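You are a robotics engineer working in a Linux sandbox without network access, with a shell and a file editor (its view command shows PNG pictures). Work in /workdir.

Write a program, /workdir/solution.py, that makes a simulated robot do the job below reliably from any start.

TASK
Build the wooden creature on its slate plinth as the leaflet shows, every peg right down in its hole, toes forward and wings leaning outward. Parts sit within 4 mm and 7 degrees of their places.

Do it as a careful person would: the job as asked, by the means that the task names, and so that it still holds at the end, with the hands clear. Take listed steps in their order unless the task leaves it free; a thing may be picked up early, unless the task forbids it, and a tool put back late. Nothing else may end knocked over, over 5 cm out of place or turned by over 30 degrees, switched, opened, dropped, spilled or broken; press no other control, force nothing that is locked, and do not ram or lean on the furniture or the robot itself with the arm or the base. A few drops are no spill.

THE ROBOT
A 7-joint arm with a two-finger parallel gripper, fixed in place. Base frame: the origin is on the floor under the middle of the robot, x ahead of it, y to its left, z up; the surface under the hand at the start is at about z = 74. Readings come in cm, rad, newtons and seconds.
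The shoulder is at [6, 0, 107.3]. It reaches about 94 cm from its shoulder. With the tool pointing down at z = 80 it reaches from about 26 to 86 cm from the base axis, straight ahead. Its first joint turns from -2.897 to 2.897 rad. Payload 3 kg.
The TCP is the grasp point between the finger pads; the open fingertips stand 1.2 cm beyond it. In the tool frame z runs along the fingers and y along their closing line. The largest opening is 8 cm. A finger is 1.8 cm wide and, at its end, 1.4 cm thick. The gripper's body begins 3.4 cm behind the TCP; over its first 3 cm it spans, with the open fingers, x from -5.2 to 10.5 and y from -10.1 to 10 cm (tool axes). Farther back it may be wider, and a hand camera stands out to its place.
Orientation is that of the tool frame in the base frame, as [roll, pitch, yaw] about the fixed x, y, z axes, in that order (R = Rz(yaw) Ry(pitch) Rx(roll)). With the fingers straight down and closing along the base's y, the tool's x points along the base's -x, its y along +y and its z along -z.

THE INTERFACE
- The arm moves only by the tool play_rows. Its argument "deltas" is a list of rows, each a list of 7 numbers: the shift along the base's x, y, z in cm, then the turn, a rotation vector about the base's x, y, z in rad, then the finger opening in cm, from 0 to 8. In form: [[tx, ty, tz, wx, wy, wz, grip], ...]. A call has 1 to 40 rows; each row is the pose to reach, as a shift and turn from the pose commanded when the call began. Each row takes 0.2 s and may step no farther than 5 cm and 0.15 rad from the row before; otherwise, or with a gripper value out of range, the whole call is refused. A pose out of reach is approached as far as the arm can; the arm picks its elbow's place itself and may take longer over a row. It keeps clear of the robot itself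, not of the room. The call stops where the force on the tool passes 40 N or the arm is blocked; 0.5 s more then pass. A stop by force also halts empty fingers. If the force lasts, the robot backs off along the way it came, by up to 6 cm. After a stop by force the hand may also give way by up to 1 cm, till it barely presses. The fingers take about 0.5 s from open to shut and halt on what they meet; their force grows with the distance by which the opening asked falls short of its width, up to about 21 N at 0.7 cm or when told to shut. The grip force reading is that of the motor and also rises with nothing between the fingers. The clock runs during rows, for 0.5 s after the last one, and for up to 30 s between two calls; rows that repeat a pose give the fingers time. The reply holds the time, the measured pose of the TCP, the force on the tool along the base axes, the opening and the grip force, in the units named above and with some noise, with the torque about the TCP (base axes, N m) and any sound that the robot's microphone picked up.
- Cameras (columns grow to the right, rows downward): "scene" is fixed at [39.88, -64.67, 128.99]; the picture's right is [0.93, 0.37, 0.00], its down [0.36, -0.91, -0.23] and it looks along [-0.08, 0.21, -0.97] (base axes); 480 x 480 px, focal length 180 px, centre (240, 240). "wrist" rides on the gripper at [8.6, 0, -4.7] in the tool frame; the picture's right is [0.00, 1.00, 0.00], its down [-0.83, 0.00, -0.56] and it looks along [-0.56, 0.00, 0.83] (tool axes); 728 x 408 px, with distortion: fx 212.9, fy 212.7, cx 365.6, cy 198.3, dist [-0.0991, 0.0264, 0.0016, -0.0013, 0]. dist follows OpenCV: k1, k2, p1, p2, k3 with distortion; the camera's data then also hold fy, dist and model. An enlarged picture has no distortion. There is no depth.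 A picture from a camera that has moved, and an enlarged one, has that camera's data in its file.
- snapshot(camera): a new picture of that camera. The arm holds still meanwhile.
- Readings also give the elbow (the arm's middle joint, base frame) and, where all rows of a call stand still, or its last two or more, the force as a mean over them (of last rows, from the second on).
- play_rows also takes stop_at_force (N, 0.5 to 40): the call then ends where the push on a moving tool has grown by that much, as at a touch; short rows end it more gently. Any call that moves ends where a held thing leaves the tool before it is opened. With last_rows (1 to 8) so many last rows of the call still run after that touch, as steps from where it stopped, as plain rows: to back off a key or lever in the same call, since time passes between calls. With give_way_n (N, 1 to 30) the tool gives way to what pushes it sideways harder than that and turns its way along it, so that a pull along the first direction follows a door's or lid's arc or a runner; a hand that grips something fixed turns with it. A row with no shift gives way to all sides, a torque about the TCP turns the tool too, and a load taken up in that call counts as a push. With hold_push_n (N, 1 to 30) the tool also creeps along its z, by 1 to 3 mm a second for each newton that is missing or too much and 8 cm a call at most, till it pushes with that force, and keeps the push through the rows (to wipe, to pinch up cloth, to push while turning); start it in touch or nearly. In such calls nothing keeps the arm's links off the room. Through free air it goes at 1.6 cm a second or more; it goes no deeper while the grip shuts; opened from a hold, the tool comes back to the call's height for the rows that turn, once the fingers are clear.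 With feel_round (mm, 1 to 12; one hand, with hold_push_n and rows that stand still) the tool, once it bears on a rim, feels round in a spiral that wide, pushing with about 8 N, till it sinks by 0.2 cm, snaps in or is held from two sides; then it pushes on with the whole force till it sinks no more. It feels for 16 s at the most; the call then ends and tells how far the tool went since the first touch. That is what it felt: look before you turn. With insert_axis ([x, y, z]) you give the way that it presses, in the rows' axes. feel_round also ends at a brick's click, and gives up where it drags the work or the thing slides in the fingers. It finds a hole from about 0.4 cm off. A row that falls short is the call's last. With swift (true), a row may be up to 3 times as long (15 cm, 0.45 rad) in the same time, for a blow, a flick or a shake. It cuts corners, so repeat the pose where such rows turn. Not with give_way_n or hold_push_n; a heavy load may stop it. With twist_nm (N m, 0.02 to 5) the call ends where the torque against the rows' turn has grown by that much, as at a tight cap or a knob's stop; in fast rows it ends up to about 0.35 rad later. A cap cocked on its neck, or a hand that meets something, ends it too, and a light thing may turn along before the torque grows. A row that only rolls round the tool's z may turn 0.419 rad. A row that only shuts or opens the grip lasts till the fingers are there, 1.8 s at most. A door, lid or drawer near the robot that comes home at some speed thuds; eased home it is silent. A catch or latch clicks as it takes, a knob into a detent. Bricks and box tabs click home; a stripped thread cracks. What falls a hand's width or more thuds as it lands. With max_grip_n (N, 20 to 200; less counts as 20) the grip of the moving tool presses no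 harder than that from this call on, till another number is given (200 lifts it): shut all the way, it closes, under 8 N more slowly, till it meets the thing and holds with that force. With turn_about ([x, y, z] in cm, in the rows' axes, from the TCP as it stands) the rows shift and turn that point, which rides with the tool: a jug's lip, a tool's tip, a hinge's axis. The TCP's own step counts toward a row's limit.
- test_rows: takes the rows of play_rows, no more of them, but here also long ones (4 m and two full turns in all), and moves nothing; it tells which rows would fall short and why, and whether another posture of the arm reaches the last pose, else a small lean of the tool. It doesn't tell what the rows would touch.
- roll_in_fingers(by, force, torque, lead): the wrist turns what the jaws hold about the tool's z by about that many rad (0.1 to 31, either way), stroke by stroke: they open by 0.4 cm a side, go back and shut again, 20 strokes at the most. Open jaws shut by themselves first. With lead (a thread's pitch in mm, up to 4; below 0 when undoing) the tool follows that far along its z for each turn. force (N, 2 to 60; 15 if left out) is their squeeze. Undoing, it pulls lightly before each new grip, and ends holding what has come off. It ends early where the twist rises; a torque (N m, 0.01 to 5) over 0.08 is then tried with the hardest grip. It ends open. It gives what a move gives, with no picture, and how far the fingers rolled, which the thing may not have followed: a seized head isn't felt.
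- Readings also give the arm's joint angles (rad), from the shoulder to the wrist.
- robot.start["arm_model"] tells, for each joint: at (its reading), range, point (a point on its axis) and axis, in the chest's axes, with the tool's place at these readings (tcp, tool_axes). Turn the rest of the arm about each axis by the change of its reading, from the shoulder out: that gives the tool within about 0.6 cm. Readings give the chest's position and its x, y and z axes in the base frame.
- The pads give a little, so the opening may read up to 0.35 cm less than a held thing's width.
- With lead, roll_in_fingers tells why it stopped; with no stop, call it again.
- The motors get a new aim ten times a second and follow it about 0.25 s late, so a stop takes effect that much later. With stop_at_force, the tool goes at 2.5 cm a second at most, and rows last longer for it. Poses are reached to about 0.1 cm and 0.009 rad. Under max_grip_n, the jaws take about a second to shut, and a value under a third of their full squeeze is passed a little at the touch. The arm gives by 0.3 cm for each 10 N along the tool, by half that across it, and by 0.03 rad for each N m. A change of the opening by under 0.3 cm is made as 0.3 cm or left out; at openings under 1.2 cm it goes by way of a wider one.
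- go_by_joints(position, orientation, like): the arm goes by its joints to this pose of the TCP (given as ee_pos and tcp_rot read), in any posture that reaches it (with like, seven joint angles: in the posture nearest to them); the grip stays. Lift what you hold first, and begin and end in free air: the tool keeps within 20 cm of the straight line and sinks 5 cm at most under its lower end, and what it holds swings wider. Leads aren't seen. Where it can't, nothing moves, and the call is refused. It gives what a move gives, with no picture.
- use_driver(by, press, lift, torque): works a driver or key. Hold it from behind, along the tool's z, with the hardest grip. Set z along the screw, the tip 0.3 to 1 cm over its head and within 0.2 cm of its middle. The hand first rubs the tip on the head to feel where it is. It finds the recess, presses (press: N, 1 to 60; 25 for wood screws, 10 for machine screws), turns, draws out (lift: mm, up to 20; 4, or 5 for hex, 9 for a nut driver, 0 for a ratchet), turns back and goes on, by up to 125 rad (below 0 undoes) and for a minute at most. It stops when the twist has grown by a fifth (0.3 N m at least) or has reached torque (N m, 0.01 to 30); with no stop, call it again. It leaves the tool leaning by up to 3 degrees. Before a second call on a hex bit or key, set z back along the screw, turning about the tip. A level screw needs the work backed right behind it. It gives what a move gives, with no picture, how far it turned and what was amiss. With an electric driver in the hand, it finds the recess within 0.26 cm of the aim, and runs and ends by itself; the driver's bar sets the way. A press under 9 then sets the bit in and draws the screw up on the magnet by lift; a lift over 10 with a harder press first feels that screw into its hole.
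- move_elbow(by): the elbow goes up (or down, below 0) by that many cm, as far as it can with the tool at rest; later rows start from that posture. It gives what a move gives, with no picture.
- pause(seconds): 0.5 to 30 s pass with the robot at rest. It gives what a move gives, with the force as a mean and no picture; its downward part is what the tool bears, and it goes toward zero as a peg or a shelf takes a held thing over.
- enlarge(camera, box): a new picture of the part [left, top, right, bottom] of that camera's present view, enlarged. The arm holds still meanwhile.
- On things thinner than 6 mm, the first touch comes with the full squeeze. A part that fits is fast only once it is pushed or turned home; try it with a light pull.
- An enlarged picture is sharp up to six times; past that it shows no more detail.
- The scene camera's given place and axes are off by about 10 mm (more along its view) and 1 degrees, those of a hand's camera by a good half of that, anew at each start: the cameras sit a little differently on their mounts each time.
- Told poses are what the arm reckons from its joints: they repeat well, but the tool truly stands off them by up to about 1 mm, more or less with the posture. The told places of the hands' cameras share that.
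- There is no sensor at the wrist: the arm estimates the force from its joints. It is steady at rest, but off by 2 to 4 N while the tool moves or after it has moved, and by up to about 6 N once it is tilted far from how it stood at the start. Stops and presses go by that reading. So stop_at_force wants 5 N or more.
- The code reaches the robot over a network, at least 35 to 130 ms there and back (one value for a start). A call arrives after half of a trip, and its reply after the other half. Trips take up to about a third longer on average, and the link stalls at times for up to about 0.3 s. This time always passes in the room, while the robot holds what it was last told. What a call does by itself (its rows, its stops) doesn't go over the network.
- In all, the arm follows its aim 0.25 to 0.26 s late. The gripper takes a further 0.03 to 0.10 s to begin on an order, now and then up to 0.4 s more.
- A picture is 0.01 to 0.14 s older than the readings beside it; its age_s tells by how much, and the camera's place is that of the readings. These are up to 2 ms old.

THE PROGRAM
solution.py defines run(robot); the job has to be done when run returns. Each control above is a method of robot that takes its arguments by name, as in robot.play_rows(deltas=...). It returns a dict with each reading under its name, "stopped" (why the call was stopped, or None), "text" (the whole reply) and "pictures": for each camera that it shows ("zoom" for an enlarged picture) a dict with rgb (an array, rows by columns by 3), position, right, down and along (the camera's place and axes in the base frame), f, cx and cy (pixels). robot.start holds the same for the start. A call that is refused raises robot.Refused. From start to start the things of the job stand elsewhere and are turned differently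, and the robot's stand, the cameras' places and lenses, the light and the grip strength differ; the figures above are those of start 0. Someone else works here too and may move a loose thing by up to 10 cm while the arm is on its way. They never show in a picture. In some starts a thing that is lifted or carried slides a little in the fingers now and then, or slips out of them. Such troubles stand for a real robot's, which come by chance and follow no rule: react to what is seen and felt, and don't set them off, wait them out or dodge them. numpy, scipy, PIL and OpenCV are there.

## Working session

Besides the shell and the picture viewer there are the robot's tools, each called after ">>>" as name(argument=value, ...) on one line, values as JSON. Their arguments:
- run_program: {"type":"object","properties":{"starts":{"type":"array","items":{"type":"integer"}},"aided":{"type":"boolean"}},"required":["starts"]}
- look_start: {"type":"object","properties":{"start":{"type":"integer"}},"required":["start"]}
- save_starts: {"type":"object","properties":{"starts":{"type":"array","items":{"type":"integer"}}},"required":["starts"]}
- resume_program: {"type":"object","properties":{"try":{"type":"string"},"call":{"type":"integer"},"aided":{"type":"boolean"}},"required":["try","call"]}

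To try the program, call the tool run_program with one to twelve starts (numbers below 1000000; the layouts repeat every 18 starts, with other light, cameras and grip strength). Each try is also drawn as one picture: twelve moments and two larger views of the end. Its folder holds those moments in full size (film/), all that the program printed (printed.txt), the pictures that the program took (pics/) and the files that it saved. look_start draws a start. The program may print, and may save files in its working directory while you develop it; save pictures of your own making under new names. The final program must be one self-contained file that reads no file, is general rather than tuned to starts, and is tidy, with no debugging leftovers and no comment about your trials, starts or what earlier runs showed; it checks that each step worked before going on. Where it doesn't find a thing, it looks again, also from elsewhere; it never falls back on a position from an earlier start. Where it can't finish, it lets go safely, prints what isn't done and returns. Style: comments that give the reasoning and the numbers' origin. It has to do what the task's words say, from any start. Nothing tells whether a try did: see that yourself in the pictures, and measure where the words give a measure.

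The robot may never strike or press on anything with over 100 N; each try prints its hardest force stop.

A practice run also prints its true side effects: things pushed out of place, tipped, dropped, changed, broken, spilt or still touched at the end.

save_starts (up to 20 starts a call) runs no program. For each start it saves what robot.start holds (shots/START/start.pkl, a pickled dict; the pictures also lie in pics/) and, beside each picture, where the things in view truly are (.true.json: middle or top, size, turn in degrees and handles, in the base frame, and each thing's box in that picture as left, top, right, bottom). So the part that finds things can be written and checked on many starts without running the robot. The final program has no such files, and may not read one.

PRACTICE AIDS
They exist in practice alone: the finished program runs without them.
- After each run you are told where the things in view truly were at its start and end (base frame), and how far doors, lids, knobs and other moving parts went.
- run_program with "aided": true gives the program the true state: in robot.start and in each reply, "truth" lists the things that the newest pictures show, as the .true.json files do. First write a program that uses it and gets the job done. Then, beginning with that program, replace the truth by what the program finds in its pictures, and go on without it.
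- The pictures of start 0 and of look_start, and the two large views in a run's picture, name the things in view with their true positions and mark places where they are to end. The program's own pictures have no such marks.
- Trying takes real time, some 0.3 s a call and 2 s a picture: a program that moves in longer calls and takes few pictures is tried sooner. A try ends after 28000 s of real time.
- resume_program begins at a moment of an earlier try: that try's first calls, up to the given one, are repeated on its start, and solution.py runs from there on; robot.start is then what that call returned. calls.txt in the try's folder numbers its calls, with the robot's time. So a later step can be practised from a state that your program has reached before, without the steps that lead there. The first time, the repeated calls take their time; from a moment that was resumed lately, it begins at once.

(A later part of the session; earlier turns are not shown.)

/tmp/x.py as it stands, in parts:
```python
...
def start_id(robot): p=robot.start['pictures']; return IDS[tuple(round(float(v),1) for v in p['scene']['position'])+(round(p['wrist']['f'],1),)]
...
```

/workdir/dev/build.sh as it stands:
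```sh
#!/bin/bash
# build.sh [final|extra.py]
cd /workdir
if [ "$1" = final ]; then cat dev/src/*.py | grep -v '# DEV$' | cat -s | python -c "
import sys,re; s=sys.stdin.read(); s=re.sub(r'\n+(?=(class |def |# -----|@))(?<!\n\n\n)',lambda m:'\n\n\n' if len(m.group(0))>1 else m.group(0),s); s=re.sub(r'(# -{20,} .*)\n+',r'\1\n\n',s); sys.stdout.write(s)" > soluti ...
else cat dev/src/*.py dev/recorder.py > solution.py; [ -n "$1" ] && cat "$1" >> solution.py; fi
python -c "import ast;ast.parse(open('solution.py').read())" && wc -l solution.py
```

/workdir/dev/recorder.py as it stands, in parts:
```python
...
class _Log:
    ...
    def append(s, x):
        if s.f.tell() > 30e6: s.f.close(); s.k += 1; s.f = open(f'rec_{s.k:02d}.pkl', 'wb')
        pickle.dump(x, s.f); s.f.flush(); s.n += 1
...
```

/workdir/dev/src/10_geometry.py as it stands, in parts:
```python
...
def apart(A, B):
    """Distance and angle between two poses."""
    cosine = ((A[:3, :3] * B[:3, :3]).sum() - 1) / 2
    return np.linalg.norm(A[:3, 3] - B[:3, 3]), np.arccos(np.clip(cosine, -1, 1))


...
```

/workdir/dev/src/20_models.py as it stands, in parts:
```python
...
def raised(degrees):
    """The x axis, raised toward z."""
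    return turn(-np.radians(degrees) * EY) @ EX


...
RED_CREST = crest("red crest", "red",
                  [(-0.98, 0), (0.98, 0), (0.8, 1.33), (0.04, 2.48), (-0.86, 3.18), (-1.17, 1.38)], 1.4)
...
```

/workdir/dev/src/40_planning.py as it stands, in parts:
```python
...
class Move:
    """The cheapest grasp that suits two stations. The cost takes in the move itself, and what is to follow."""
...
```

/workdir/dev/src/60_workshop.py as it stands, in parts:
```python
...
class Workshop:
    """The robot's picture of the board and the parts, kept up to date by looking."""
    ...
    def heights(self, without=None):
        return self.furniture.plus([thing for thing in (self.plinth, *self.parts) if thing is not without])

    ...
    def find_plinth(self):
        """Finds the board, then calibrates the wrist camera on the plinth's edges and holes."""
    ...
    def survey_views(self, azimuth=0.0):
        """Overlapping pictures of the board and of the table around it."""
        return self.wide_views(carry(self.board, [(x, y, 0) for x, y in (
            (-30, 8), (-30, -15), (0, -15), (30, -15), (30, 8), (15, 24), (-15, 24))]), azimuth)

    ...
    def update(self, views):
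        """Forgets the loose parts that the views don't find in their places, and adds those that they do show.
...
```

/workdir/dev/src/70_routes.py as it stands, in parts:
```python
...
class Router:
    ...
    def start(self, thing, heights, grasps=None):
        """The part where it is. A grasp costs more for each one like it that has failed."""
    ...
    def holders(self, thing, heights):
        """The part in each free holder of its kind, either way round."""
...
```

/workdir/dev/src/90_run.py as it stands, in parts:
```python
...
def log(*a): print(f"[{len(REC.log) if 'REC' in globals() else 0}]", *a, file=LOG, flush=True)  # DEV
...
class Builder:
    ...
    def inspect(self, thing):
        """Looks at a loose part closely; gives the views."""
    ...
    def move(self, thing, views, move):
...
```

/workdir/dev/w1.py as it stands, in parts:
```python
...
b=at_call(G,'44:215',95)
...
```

```bash
cd /workdir/dev; cat > x_lift.py <<'EOF'
def _run(robot):
    sid=start_id(robot); deg=MODES[sid]
    RED_CREST.pinches[1]=(RED_CREST.pinches[1][0],raised(deg),0)
    shop=Workshop(robot); b=Builder(shop); arm=shop.arm; shop.find_plinth(); shop.update(shop.survey_views())
    t=next(p for p in shop.parts if p.shape is RED_CREST); out=[]
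    for k in range(CYC):
        views=b.inspect(t); H=shop.heights(without=t); here=b.router.start(t,H); here.costs+=99*(here.grasps.dev_pinches!=1)
        there=min(b.router.holders(t,H),key=lambda s:apart(s.T,t.T)[1])
        try: b.move(t,views,Move(here,there)); out.append('ok')
        except Trouble as e:
            out.append(str(e)[-20:]); log('TROUBLE',e)
            if 'freely' not in str(e): break
    print(deg,out)
EOF
cat > x_m.py <<'EOF'
CYC=5
MODES={3:8,4:8,5:9.5,6:9.5}
EOF
cat x_ids.py x_lift.py x_m.py > /tmp/x.py; ./build.sh /tmp/x.py
```

```text
2771 solution.py
```

>>> run_program(starts=[3,4,5,6])

```text
start 3: the program ran to its end; ended at 222 s after 215 calls; force stops 0; side effects: none; picture: runs/049_start3/film.png
truly, at the start (base frame, cm): slim front leg middle [67.7, -4.1, 75.3], turned 49.0 degrees; slim front leg middle [70.9, 30.9, 75.3], turned 29.0 degrees; big hind leg middle [74.8, 9.9, 78.0], turned -25.0 degrees; big hind leg middle [80.1, -15.8, 78.0], turned -43.0 degrees; creature body middle [56.0, -13.6, 77.1], turned -90.0 degrees; creature neck middle [70.7, 23.5, 75.8], turned -2.0 degrees; plumed tail middle [75.0, -8.8, 79.7], turned -90.0 degrees; red crest middle [65.0, -25.1, 77.1], turned -90.0 degrees; orange crest middle [56.0, -25.6, 76.6], turned -90.0 degrees; left wing middle [76.0, -2.6, 74.9], turned -138.0 degrees; right wing middle [64.1, 34.8, 75.7], turned 0.0 degrees; yellow ruff middle [56.0, 32.5, 75.9], turned -90.0 degrees; creature head middle [44.1, 33.5, 75.7], turned -77.0 degrees; cream horn middle [60.8, 27.7, 75.3], turned -61.0 degrees; cream horn middle [74.0, 47.3, 74.7], turned -58.0 degrees; slate plinth middle [58.5, 7.0, 75.9], turned -90.0 degrees
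truly, at the end (base frame, cm): slim front leg middle [67.7, -4.1, 75.3], turned 49.0 degrees; slim front leg middle [70.9, 30.9, 75.3], turned 30.0 degrees; big hind leg middle [74.8, 9.9, 78.0], turned -25.0 degrees; big hind leg middle [80.1, -15.8, 78.0], turned -42.0 degrees; creature body middle [56.0, -13.5, 77.1], turned -90.0 degrees; creature neck middle [70.7, 23.5, 75.8], turned -2.0 degrees; plumed tail middle [75.0, -8.9, 79.7], turned -90.0 degrees; red crest middle [65.0, -25.1, 77.1], turned -90.0 degrees; orange crest middle [56.0, -25.5, 76.6], turned -90.0 degrees; left wing middle [76.0, -2.6, 74.9], turned -138.0 degrees; right wing middle [64.1, 34.8, 75.7], turned 0.0 degrees; yellow ruff middle [56.0, 32.5, 75.9], turned -90.0 degrees; creature head middle [44.1, 33.5, 75.7], turned -77.0 degrees; cream horn middle [60.8, 27.7, 75.3], turned -61.0 degrees; cream horn middle [74.0, 47.3, 74.7], turned -58.0 degrees; folded red t-shirt middle [61.0, -46.1, 75.0], turned -91.0 degrees
8 ['ok', 'ok', 'ok', 'ok', 'ok']
wall 248 cpu 19 MB 275

start 4: the program ran to its end; ended at 273 s after 217 calls; force stops 0; side effects: none; picture: runs/049_start4/film.png
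truly, at the start (base frame, cm): slim front leg middle [70.9, -1.2, 75.3], turned -178.0 degrees; slim front leg middle [76.7, 10.9, 75.3], turned 24.0 degrees; big hind leg middle [80.7, -22.6, 78.0], turned 83.0 degrees; big hind leg middle [78.1, -0.8, 78.0], turned 79.0 degrees; creature body middle [56.0, -28.5, 77.1], turned -90.0 degrees; creature neck middle [67.4, 26.4, 75.8], turned 68.0 degrees; plumed tail middle [75.0, -23.8, 79.7], turned -90.0 degrees; red crest middle [65.0, -40.1, 77.1], turned -90.0 degrees; orange crest middle [56.0, -40.6, 76.6], turned -90.0 degrees; left wing middle [82.4, -31.6, 74.7], turned 179.0 degrees; right wing middle [80.6, 21.9, 75.1], turned -4.0 degrees; yellow ruff middle [56.0, 17.5, 75.9], turned -90.0 degrees; creature head middle [55.0, 9.5, 76.3], turned -169.0 degrees; cream horn middle [51.7, 24.8, 75.3], turned -55.0 degrees; cream horn middle [71.6, 15.9, 75.3], turned -176.0 degrees; slate plinth middle [58.5, -8.0, 75.9], turned -90.0 degrees
truly, at the end (base frame, cm): slim front leg middle [70.9, -1.2, 75.3], turned -178.0 degrees; slim front leg middle [76.7, 10.9, 75.3], turned 24.0 degrees; big hind leg middle [80.7, -22.6, 78.0], turned 83.0 degrees; big hind leg middle [78.1, -0.7, 78.0], turned 79.0 degrees; creature body middle [56.0, -28.5, 77.1], turned -90.0 degrees; creature neck middle [67.4, 26.4, 75.8], turned 67.0 degrees; plumed tail middle [75.0, -23.9, 79.7], turned -90.0 degrees; red crest middle [65.0, -40.1, 77.1], turned -90.0 degrees; orange crest middle [56.0, -40.5, 76.6], turned -90.0 degrees; left wing middle [82.4, -31.6, 74.7], turned 179.0 degrees; right wing middle [80.6, 21.9, 75.1], turned -4.0 degrees; creature head middle [55.0, 9.5, 76.3], turned -169.0 degrees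; cream horn middle [71.6, 15.9, 75.3], turned -176.0 degrees; folded red t-shirt middle [61.0, -61.1, 75.0], turned -91.0 degrees; folded red t-shirt middle [60.0, -61.5, 77.1], turned -89.0 degrees; model parts board middle [66.0, -8.0, 75.2], turned -90.0 degrees
8 ['ok', 'ok', 'ok', 'ok', 'ok']
wall 322 cpu 19 MB 275

start 5: the program ran to its end; ended at 233 s after 215 calls; force stops 0; side effects: none; picture: runs/049_start5/film.png
truly, at the start (base frame, cm): slim front leg middle [79.6, 17.9, 75.3], turned 69.0 degrees; slim front leg middle [70.2, 26.8, 75.3], turned 64.0 degrees; big hind leg middle [79.1, -4.7, 78.0], turned 104.0 degrees; big hind leg middle [73.1, 3.0, 78.0], turned 67.0 degrees; creature body middle [56.0, -18.5, 77.1], turned -90.0 degrees; creature neck middle [61.9, 33.4, 75.8], turned -143.0 degrees; plumed tail middle [75.0, -13.8, 79.7], turned -90.0 degrees; red crest middle [65.0, -30.1, 77.1], turned -90.0 degrees; orange crest middle [56.0, -30.5, 76.6], turned -90.0 degrees; left wing middle [81.7, -25.0, 74.6], turned -142.0 degrees; right wing middle [78.9, 26.1, 74.8], turned -94.0 degrees; yellow ruff middle [56.0, 27.5, 75.9], turned -90.0 degrees; creature head middle [47.6, 3.7, 75.9], turned 27.0 degrees; cream horn middle [51.1, 22.9, 75.3], turned -43.0 degrees; cream horn middle [63.9, 19.4, 75.3], turned -99.0 degrees; folded red t-shirt middle [60.0, -51.4, 77.1], turned -89.0 degrees
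truly, at the end (base frame, cm): slim front leg middle [79.6, 17.9, 75.3], turned 69.0 degrees; slim front leg middle [70.2, 26.8, 75.3], turned 64.0 degrees; big hind leg middle [79.1, -4.7, 78.0], turned 104.0 degrees; big hind leg middle [73.1, 3.0, 78.0], turned 67.0 degrees; creature body middle [56.0, -18.5, 77.1], turned -90.0 degrees; creature neck middle [61.9, 33.4, 75.8], turned -143.0 degrees; plumed tail middle [75.0, -13.9, 79.7], turned -90.0 degrees; red crest middle [65.0, -30.1, 77.1], turned -90.0 degrees; orange crest middle [56.0, -30.5, 76.6], turned -90.0 degrees; left wing middle [81.7, -25.0, 74.6], turned -142.0 degrees; right wing middle [79.0, 26.1, 74.8], turned -94.0 degrees; yellow ruff middle [56.0, 27.5, 75.9], turned -90.0 degrees; creature head middle [47.6, 3.7, 75.9], turned 27.0 degrees; cream horn middle [51.1, 22.9, 75.3], turned -43.0 degrees; cream horn middle [63.9, 19.4, 75.3], turned -99.0 degrees; folded red t-shirt middle [61.0, -51.0, 75.0], turned -91.0 degrees
9.5 ['ok', 'ok', 'ok', 'ok', 'ok']
wall 257 cpu 19 MB 276

start 6: the program ran to its end; ended at 224 s after 203 calls; force stops 0; side effects: none; picture: runs/049_start6/film.png
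truly, at the start (base frame, cm): slim front leg middle [78.4, -1.2, 75.3], turned 56.0 degrees; slim front leg middle [65.3, 18.7, 75.3], turned 91.0 degrees; big hind leg middle [67.9, -14.2, 78.0], turned -177.0 degrees; big hind leg middle [72.4, -27.0, 78.0], turned -39.0 degrees; creature body middle [56.0, -18.5, 77.1], turned -90.0 degrees; creature neck middle [71.7, 22.9, 75.8], turned -146.0 degrees; plumed tail middle [75.0, -13.8, 79.7], turned -90.0 degrees; red crest middle [65.0, -30.1, 77.1], turned -90.0 degrees; orange crest middle [56.0, -30.6, 76.6], turned -90.0 degrees; left wing middle [82.1, -24.9, 74.6], turned -103.0 degrees; right wing middle [77.8, 39.3, 75.1], turned -172.0 degrees; yellow ruff middle [56.0, 27.5, 75.9], turned -90.0 degrees; creature head middle [58.2, 18.9, 76.3], turned 34.0 degrees; cream horn middle [55.8, 41.5, 74.7], turned -176.0 degrees; cream horn middle [69.1, 35.3, 75.3], turned -114.0 degrees; slate plinth middle [58.5, 2.0, 75.9], turned -90.0 degrees
truly, at the end (base frame, cm): slim front leg middle [78.4, -1.2, 75.3], turned 56.0 degrees; slim front leg middle [65.3, 18.7, 75.3], turned 91.0 degrees; big hind leg middle [67.9, -14.2, 78.0], turned -177.0 degrees; big hind leg middle [72.4, -27.0, 78.0], turned -39.0 degrees; creature body middle [56.0, -18.5, 77.1], turned -90.0 degrees; creature neck middle [71.7, 22.9, 75.8], turned -146.0 degrees; plumed tail middle [75.0, -13.9, 79.7], turned -90.0 degrees; red crest middle [65.0, -30.1, 77.1], turned -90.0 degrees; orange crest middle [56.0, -30.5, 76.6], turned -90.0 degrees; left wing middle [82.1, -24.9, 74.6], turned -103.0 degrees; right wing middle [77.8, 39.3, 75.1], turned -172.0 degrees; yellow ruff middle [56.0, 27.5, 75.9], turned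 -90.0 degrees; creature head middle [58.2, 18.9, 76.3], turned 34.0 degrees; cream horn middle [69.1, 35.3, 75.3], turned -114.0 degrees; folded red t-shirt middle [61.0, -51.1, 75.0], turned -91.0 degrees; folded red t-shirt middle [60.0, -51.5, 77.1], turned -89.0 degrees
9.5 ['ok', 'ok', 'ok', 'ok', 'ok']
wall 242 cpu 20 MB 275
```

```bash
cd /workdir && grep -n "def crest" -A32 dev/src/20_models.py && grep -n "crest(" dev/src/*.py && grep -n "def raised" -A8 dev/src/20_models.py
```

```text
37:def crest(name, colour, outline, peg):
38-    height = outline[4][1]
39-    return part(Shape(name, colour).plate(outline, 0.68).peg(peg, 0.68, 0, -1.8), (EY, -EY),
40-                [((-0.1, 0, 0.42 * height), EY, 0), ((-0.05, 0, 0.25 * height), raised(6), 1)], 1.8)
41-
42-
43-def ruff_ring(z):
44-    """Twelve lobes, each traced by four corners."""
45-    return circle(1, z, n=48) * np.c_[np.tile([[2.61], [2.52], [2.3], [2.52]], (12, 2)), np.ones(48)]
46-
47-
48-def body():
49-    shape = Shape("body", "teal").loft([section(*s, bevel=(0.5, 0.69)) for s in (
50-        (-6.89, 2.35, 1.74, 3.24), (-6.53, 2.56, 0.92, 4.15), (-5.68, 2.78, 0.21, 5), (-4.08, 2.8, 0, 5),
51-        (5.76, 2.8, 0, 5), (6.38, 2.6, 0.43, 4.42), (6.89, 2.5, 1.37, 3.73))])
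52-    for length, width, x, y in ((1.4, 1.2, 4.35, 0), (1.8, 0.6, 1.45, 1.6), (1.8, 0.6, 1.45, -1.6),
53-                                (1.4, 0.7, -0.56, 0), (0.9, 0.7, -2.71, 0), (1.2, 1.0, -4.65, 0)):
54-        shape.hole(rectangle(length + PLAY, width + PLAY, 5, x, y))
55-    # It is too long to be rolled over in the fingers, so from its side or back it goes by way of standing on its chest.
56-    return part(shape, (-EZ, EZ, EY, -EY, EX), [((0.1, 0, 3.3), EY, 0), ((-3.5, 0, 3.3), EY, 0.5)],
57-                1.1, lambda x, z: (x > 6) & (z < 4) | (z < 1.2) & (x > -4))
58-
59-
60-def head():
61-    shape = Shape("head", "teal").loft([section(x - HEAD_HOLE, *s) for x, *s in (
62-        (-3.39, 1.19, 0.7, 2.63), (-2.79, 1.9, 0, 3.4), (-0.12, 1.9, 0, 3.4), (2.91, 1.19, 0.21, 2.01),
63-        (3.39, 0.89, 0.6, 1.51))], rounding=0.08)
64-    for y in (-1.05, 1.05):
65-        shape.hole(circle(0.44, 3.4, HORN_X, y))
66-    return part(shape, (-EZ, EZ, EY, -EY, -EX),
67-                [((-1.1 - HEAD_HOLE, 0, 1.9), EY, 0), ((-1.1 - HEAD_HOLE, 0, 1.7), EZ, 0.3),
68-                 ((-HEAD_HOLE, 0, 1.1), EX, 1)], 1.2, lambda x, z: (x + HEAD_HOLE > -0.3) & (z < 0.9))
69-
dev/src/20_models.py:37:def crest(name, colour, outline, peg):
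dev/src/20_models.py:107:RED_CREST = crest("red crest", "red",
dev/src/20_models.py:109:ORANGE_CREST = crest("orange crest", "orange",
21:def raised(degrees):
22-    """The x axis, raised toward z."""
23-    return turn(-np.radians(degrees) * EY) @ EX
24-
25-
26-def wing(name, side):
27-    shape = Shape(name, "purple").plate(
28-        [(-1.26, 0), (1.28, 0), (1.4, 1.89), (0.91, 4.36), (-0.09, 6.5), (-2.3, 7.7), (-5.32, 7.88), (-4.29, 6.4),
29-         (-4.67, 5.04), (-3.28, 4.7), (-3.18, 3.23), (-1.89, 2.8), (-1.29, 1.28)], 0.6, lean=side * LEAN)
```

```bash
cd /workdir && wc -l dev/src/*.py && cat dev/g9.py && ls runs | tail -12
```

```text
   269 dev/src/10_geometry.py
   188 dev/src/20_models.py
   487 dev/src/30_vision.py
   411 dev/src/40_planning.py
   322 dev/src/50_arm.py
   308 dev/src/60_workshop.py
   234 dev/src/70_routes.py
   223 dev/src/80_handling.py
   249 dev/src/90_run.py
  2691 total
from top import *
b=at_call(G,'46:233',530); shop=b.shop
t=next(p for p in shop.parts if p.shape is RED_CREST); H=shop.heights(without=t)
seat=STEPS[3][0]; shape,goal,bearer=b.goal(seat); print(shape.name)
here=b.router.start(t,H); there=Station(shape,goal,H,b.arm.kinematics,bearer); g=here.grasps
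c=g.costs+here.costs+there.costs
for p in (0,1):
    idx=np.flatnonzero(g.dev_pinches==p); idx=idx[np.argsort(c[idx])][:40 if p==0 else 6]
    for k in idx:
        if g.poses[k][1,1]>-0.5: print(p,round(c[k],2),g.poses[k][:3,3].round(2),g.poses[k][:3,2].round(2),round(g.widths[k],2),g.costs[k].round(2),here.costs[k].round(2),there.costs[k].round(2))
047_start6
047_start7
048_start0
048_start17
048_start3
048_start4
048_start5
048_start6
049_start3
049_start4
049_start5
049_start6
```

```bash
cd /workdir && sed -n 1,36p dev/src/20_models.py && sed -n 70,188p dev/src/20_models.py
```

```text
# ---------------------------------------------------------------------------- the kit, as measured in close-ups

TABLE, MAT, PLINTH_HEIGHT = 74.0, 74.6, 2.6
PLAY = 0.08                     # a hole is so much wider than its peg
LEAN = 0.286                    # a wing leans outward by 16 degrees from its peg


def part(shape, rests, pinches, peg_length=0.0, pale=None):
    """Adds how a part may lie (ways down, the steady ones first) and where it may be pinched.

    A pinch is a point, the closing line through it and a cost: 0 for broad parallel faces.
    """
    shape.done(pale=pale)
    shape.peg_length, shape.pinches = peg_length, pinches
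    shape.steady = {"body": 5, "head": 4}.get(shape.name, 2)
    settled = [shape.resting(down) for down in rests]
    shape.rests = [s if s @ down > 0.7 else down for s, down in zip(settled, rests)]
    return shape


def raised(degrees):
    """The x axis, raised toward z."""
    return turn(-np.radians(degrees) * EY) @ EX


def wing(name, side):
    shape = Shape(name, "purple").plate(
        [(-1.26, 0), (1.28, 0), (1.4, 1.89), (0.91, 4.36), (-0.09, 6.5), (-2.3, 7.7), (-5.32, 7.88), (-4.29, 6.4),
         (-4.67, 5.04), (-3.28, 4.7), (-3.18, 3.23), (-1.89, 2.8), (-1.29, 1.28)], 0.6, lean=side * LEAN)
    normal = unit(EY - side * LEAN * EZ)
    return part(shape.peg(1.8, 0.6, 0, -1.8), (EY, -EY),
                [((x, side * LEAN * z, z), line, cost) for x, z, line, cost in (
                    (-0.2, 4.2, normal, 0), (-1.0, 5.6, normal, 0),
                    (0, 0.9, EX, 0.4), (-1.1, 3.9, raised(7), 0.4))], 1.8)



HEAD_HOLE = -1.45               # the hole under the head, from the head's middle
HORN_X = -1.81 - HEAD_HOLE
BODY_X = -0.1                   # the body's middle over the plinth's

FRONT_LEG = part(
    Shape("front leg", "teal").plate([(-1, 0), (1.6, 0), (1.4, 0.7), (0.6, 1), (0.5, 2), (0.92, 3.4), (1, 4.6),
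                                      (-1.38, 4.6), (-1.4, 3.8), (-1, 2.4), (-1.1, 1)], 1.4)
    .peg(1, 1, 0, -1.2).peg(1, 1, 4.6, 5.7, -0.2), (EY, -EY, -EZ, EZ, EX, -EX),
    [((-0.2, 0, 4.1), raised(-2), 0.1), ((-0.2, 0, 3.9), EY, 0), ((-0.2, 0, 5.1), EX, 0.5), ((-0.2, 0, 5.1), EY, 0.5)],
    1.2, lambda x, z: (x > 0.3) & (z < 0.65))
HIND_LEG = part(
    Shape("hind leg", "teal").plate([(-1.2, 0), (2.15, 0), (1.9, 0.73), (0.4, 0.93), (0.3, 1.7), (1.4, 2.73),
                                     (1.8, 3.8), (1.6, 4.6), (-2, 4.6), (-2.3, 3.65), (-2.1, 2.6), (-1.33, 1.62),
                                     (-1.4, 0.8)], 1.4)
    .peg(1.6, 1, 0, -1.2).peg(1.6, 1, 4.6, 5.7, -0.2), (EY, -EY, -EZ, EZ, EX, -EX),
    [((-0.25, 0, 3.65), raised(13), 0.4), ((-0.27, 0, 3.7), raised(-18), 0.4), ((-0.2, 0, 3.8), EY, 0),
     ((-0.2, 0, 5.1), EX, 0.3), ((-0.2, 0, 5.1), EY, 0.2)], 1.2, lambda x, z: (x > 0.7) & (z < 0.65))
NECK = part(
    Shape("neck", "teal").loft([rectangle(2.6, 2.43, 0), rectangle(2.64, 2.5, 1.55, 0.85),
                                rectangle(2.25, 2.15, 3.2, 1.58)], rounding=0.15)
    .peg(1.4, 1.2, 0, -1.8).peg(1, 1, 3.2, 5.2, 1.6), (EY, -EY, -EZ, EZ, EX, -EX),
    [((1.6, 0, 4.1), EX, 0), ((1.6, 0, 4.1), EY, 0.2), ((0.8, 0, 1.3), EY, 0.4), ((0.85, 0, 1.5), raised(-29), 0.6)],
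    1.8, lambda x, z: x - 0.43 * z > 0.6)
# The neck's cream front takes up a third of it, too much to be passed over when its colours are drawn.
NECK.patches = NECK.pieces[1:] + [(np.vstack([rectangle(1.95, 2.43, 0, -0.32), rectangle(1.9, 2.5, 1.55, 0.45),
                                              rectangle(1.6, 2.15, 3.2, 1.25)]), "teal"),
                                  (np.vstack([rectangle(0.65, 2.43, 0, 0.98), rectangle(0.75, 2.5, 1.55, 1.8),
                                              rectangle(0.65, 2.15, 3.2, 2.38)]), "pale")]
TAIL = part(
    Shape("tail", "teal").plate([(-1.3, 0), (0.83, 0), (0.23, 1.21), (-1.66, 1.56), (-2.83, 2.19), (-3.32, 3.3),
                                 (-4.6, 3.0), (-4.06, 1.51), (-2.74, 0.36)], 1.2)
    .plate([(-4.6, 3.2), (-3.35, 3.25), (-2.1, 4.96), (-3.06, 5.15), (-2.65, 6.99), (-3.79, 6.35), (-4.51, 8.05),
            (-4.99, 6.33), (-6.13, 7.05), (-5.57, 5.19), (-6.63, 5.32), (-5.64, 3.58)], 1.2, "orange")
    .peg(1.2, 1, 0, -1.8), (EY, -EY),
    [((-0.5, 0, 0.8), EY, 0), ((-1.8, 0, 1.0), EY, 0.2), ((-3.5, 0, 2.3), EY, 0.3), ((-4.1, 0, 3.2), EX, 1),
     ((-4.2, 0, 4.6), EY, 7)], 1.8)     # the last resort: jaws that shut on the plume's spikes may jolt the whole board
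RED_CREST = crest("red crest", "red",
                  [(-0.98, 0), (0.98, 0), (0.8, 1.33), (0.04, 2.48), (-0.86, 3.18), (-1.17, 1.38)], 1.4)
ORANGE_CREST = crest("orange crest", "orange",
                     [(-0.73, 0), (0.73, 0), (0.66, 0.92), (0.06, 1.73), (-0.61, 2.2), (-0.81, 1.06)], 0.9)
LEFT_WING, RIGHT_WING = wing("left wing", 1), wing("right wing", -1)
HORN = part(
    Shape("horn", "cream").loft([circle(r, z) for r, z in ((0.73, 0), (0.73, 1.2), (0.43, 2.55), (0.15, 3.5))])
    .loft([circle(r, z) for r, z in ((0.11, -1.3), (0.4, -0.9), (0.4, 0))]), (-EY,), [((0, 0, 0.6), EX, 0)], 1.3)
RUFF = part(Shape("ruff", "yellow").loft([ruff_ring(0), ruff_ring(0.8)]).hole(rectangle(1.06, 1.06, 0.8)), (-EZ,),
            [((0, 0, 0.4), EY, 0), ((0, 0, 0.4), EX, 0)], 2.0)
BODY, HEAD, WINGS = body(), head(), (LEFT_WING, RIGHT_WING)

PLINTH = Shape("plinth", "any").box((-8.5, 8.5), (-4.8, 4.8), (-PLINTH_HEIGHT, 0))
for hole_length, hole_x, hole_y in ((1, 4, 1.5), (1, 4, -1.5), (1.6, -3.4, 1.5), (1.6, -3.4, -1.5)):
    PLINTH.hole(rectangle(hole_length + PLAY, 1 + PLAY, 0, hole_x, hole_y))
PLINTH.done()

# The leaflet's steps. A seat is a part, what bears it, and its place on that.
STEPS = [
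    [(FRONT_LEG, PLINTH, (4, 1.5, 0)), (FRONT_LEG, PLINTH, (4, -1.5, 0))],
    [(HIND_LEG, PLINTH, (-3.4, 1.5, 0)), (HIND_LEG, PLINTH, (-3.4, -1.5, 0))],
    [(BODY, PLINTH, (BODY_X, 0, 4.6))],
    [(RED_CREST, BODY, (-0.56, 0, 5))],
    [(ORANGE_CREST, BODY, (-2.71, 0, 5))],
    [(TAIL, BODY, (-4.65, 0, 5))],
    [(NECK, BODY, (4.35, 0, 5))],
    [(LEFT_WING, BODY, (1.45, 1.6, 5)), (RIGHT_WING, BODY, (1.45, -1.6, 5))],
    [(RUFF, NECK, (1.6, 0, 3.2))],
    [(HEAD, NECK, (1.6, 0, 4.0))],
    [(HORN, HEAD, (HORN_X, 1.05, 3.4)), (HORN, HEAD, (HORN_X, -1.05, 3.4))],
]
KIT = [seat[0] for step in STEPS for seat in step]
PAINTS = ("teal", "purple", "red", "orange", "yellow", "cream")
UNDER = {BODY: (FRONT_LEG, HIND_LEG), HEAD: (RUFF,)}        # what else a part rests on


def holder(length, width, height, round_hole=False):
    """A block on the board whose top, like a seat, is at its origin."""
    shape = Shape("holder", "holder").box((-length / 2, length / 2), (-width / 2, width / 2), (-height, 0))
    shape.hole(circle(0.44, 0) if round_hole else rectangle(length - 1.5, width - 1.1, 0))
    return shape.done()


def board_fittings(board):
    """The holders of the parts board. Its frame is on the mat, under the middle of the plinth's place."""
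    return [Thing(holder(*size), board @ pose((x, y, size[2])), None, takes) for takes, size, places in (
        ((FRONT_LEG,), (2.57, 2.18, 1.2), ((14.5, -6.5), (22, -6.5))),
        ((HIND_LEG,), (3.17, 2.18, 1.2), ((-15, -6.5), (-23.5, -6.5))),
        ((LEFT_WING, RIGHT_WING), (3.38, 1.77, 1.8), ((-27, -16.5), (29.5, -16.5))),
        ((HORN,), (1.97, 1.97, 1.3, True), ((32.5, 2.5), (30.5, -6.5))),
        ((NECK,), (2.98, 2.38, 1.8), ((16, -16.5),)),
        ((TAIL,), (2.77, 2.18, 1.8), ((-13, -16.5),)),
        ((RED_CREST,), (2.97, 1.88, 1.8), ((-32, -6.5),)),
        ((ORANGE_CREST,), (2.47, 1.88, 1.8), ((-32.5, 2.5),)),
        ((RUFF,), (2.6, 2.6, 0.9), ((25.5, 2.5),))) for x, y in places]


BOARD_X, BOARD_Y = (-38, 38), (-22.5, 7.5)
BOARD = (Shape("board", "grey").box(BOARD_X, BOARD_Y, (TABLE - MAT, 0))
         .box((-37.9, -36.7), (-13.5, -1.5), (0, 1.8), "holder").box((36.7, 37.9), (-13.5, -1.5), (0, 1.8), "holder")
         .done(1.0))
# The leaflet leans against the wall behind the board. Beyond the board's ends stand other things.
SURROUNDINGS = (Shape("surroundings", "any")
                .loft([rectangle(44, 40, -0.6, 4.7, -45), rectangle(44, 21, 26.5, 4.7, -54.5)])
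                .box((-90, 90), (-70, -46), (-0.6, 90)).box((-90, -44.5), (-14, 12), (-0.6, 4.5))
                .box((-90, -37), (-46, -27.5), (-0.6, 3)).box((48, 90), (-46, -20), (-0.6, 12)).done(10.0))

# The gripper in the tool frame; a finger's y starts at its pad's face.
PAD_X, PAD_Z, EYE = 0.9, (-0.5, 1.2), (8.6, 0, -4.7)
FINGER = (Shape("finger", "any").box((-PAD_X, PAD_X), (0, 1.4), PAD_Z)
          .loft([rectangle(2.1, 0.9, -2.1, 0, 1.95), rectangle(1.8, 0.6, -0.5, 0, 1.1)])
          .box((-1.05, 1.05), (1.2, 2.4), (-3.4, -2.1)).done(1.0))
HAND = (Shape("hand", "any").box((-2, 2), (-10.1, 10.1), (-10.8, -3.4)).box((-5.2, -2), (-1.5, 1.5), (-8.1, -4.3))
        .box((7.1, 10.5), (-1.3, 1.3), (-8.1, -4.8)).box((2, 7.7), (-1.3, 1.3), (-10, -6))
        .box((-7.3, 7.3), (-7.3, 7.3), (-16, -11)).done(5.0))
PALM = Shape("palm", "any").box((-2, 2), (-10.1, 10.1), (-10.8, -3.4)).done(5.0)


def finger_poses(opening):
    return pose((0, opening / 2, 0)), pose((0, -opening / 2, 0), turn(np.pi * EZ))
```

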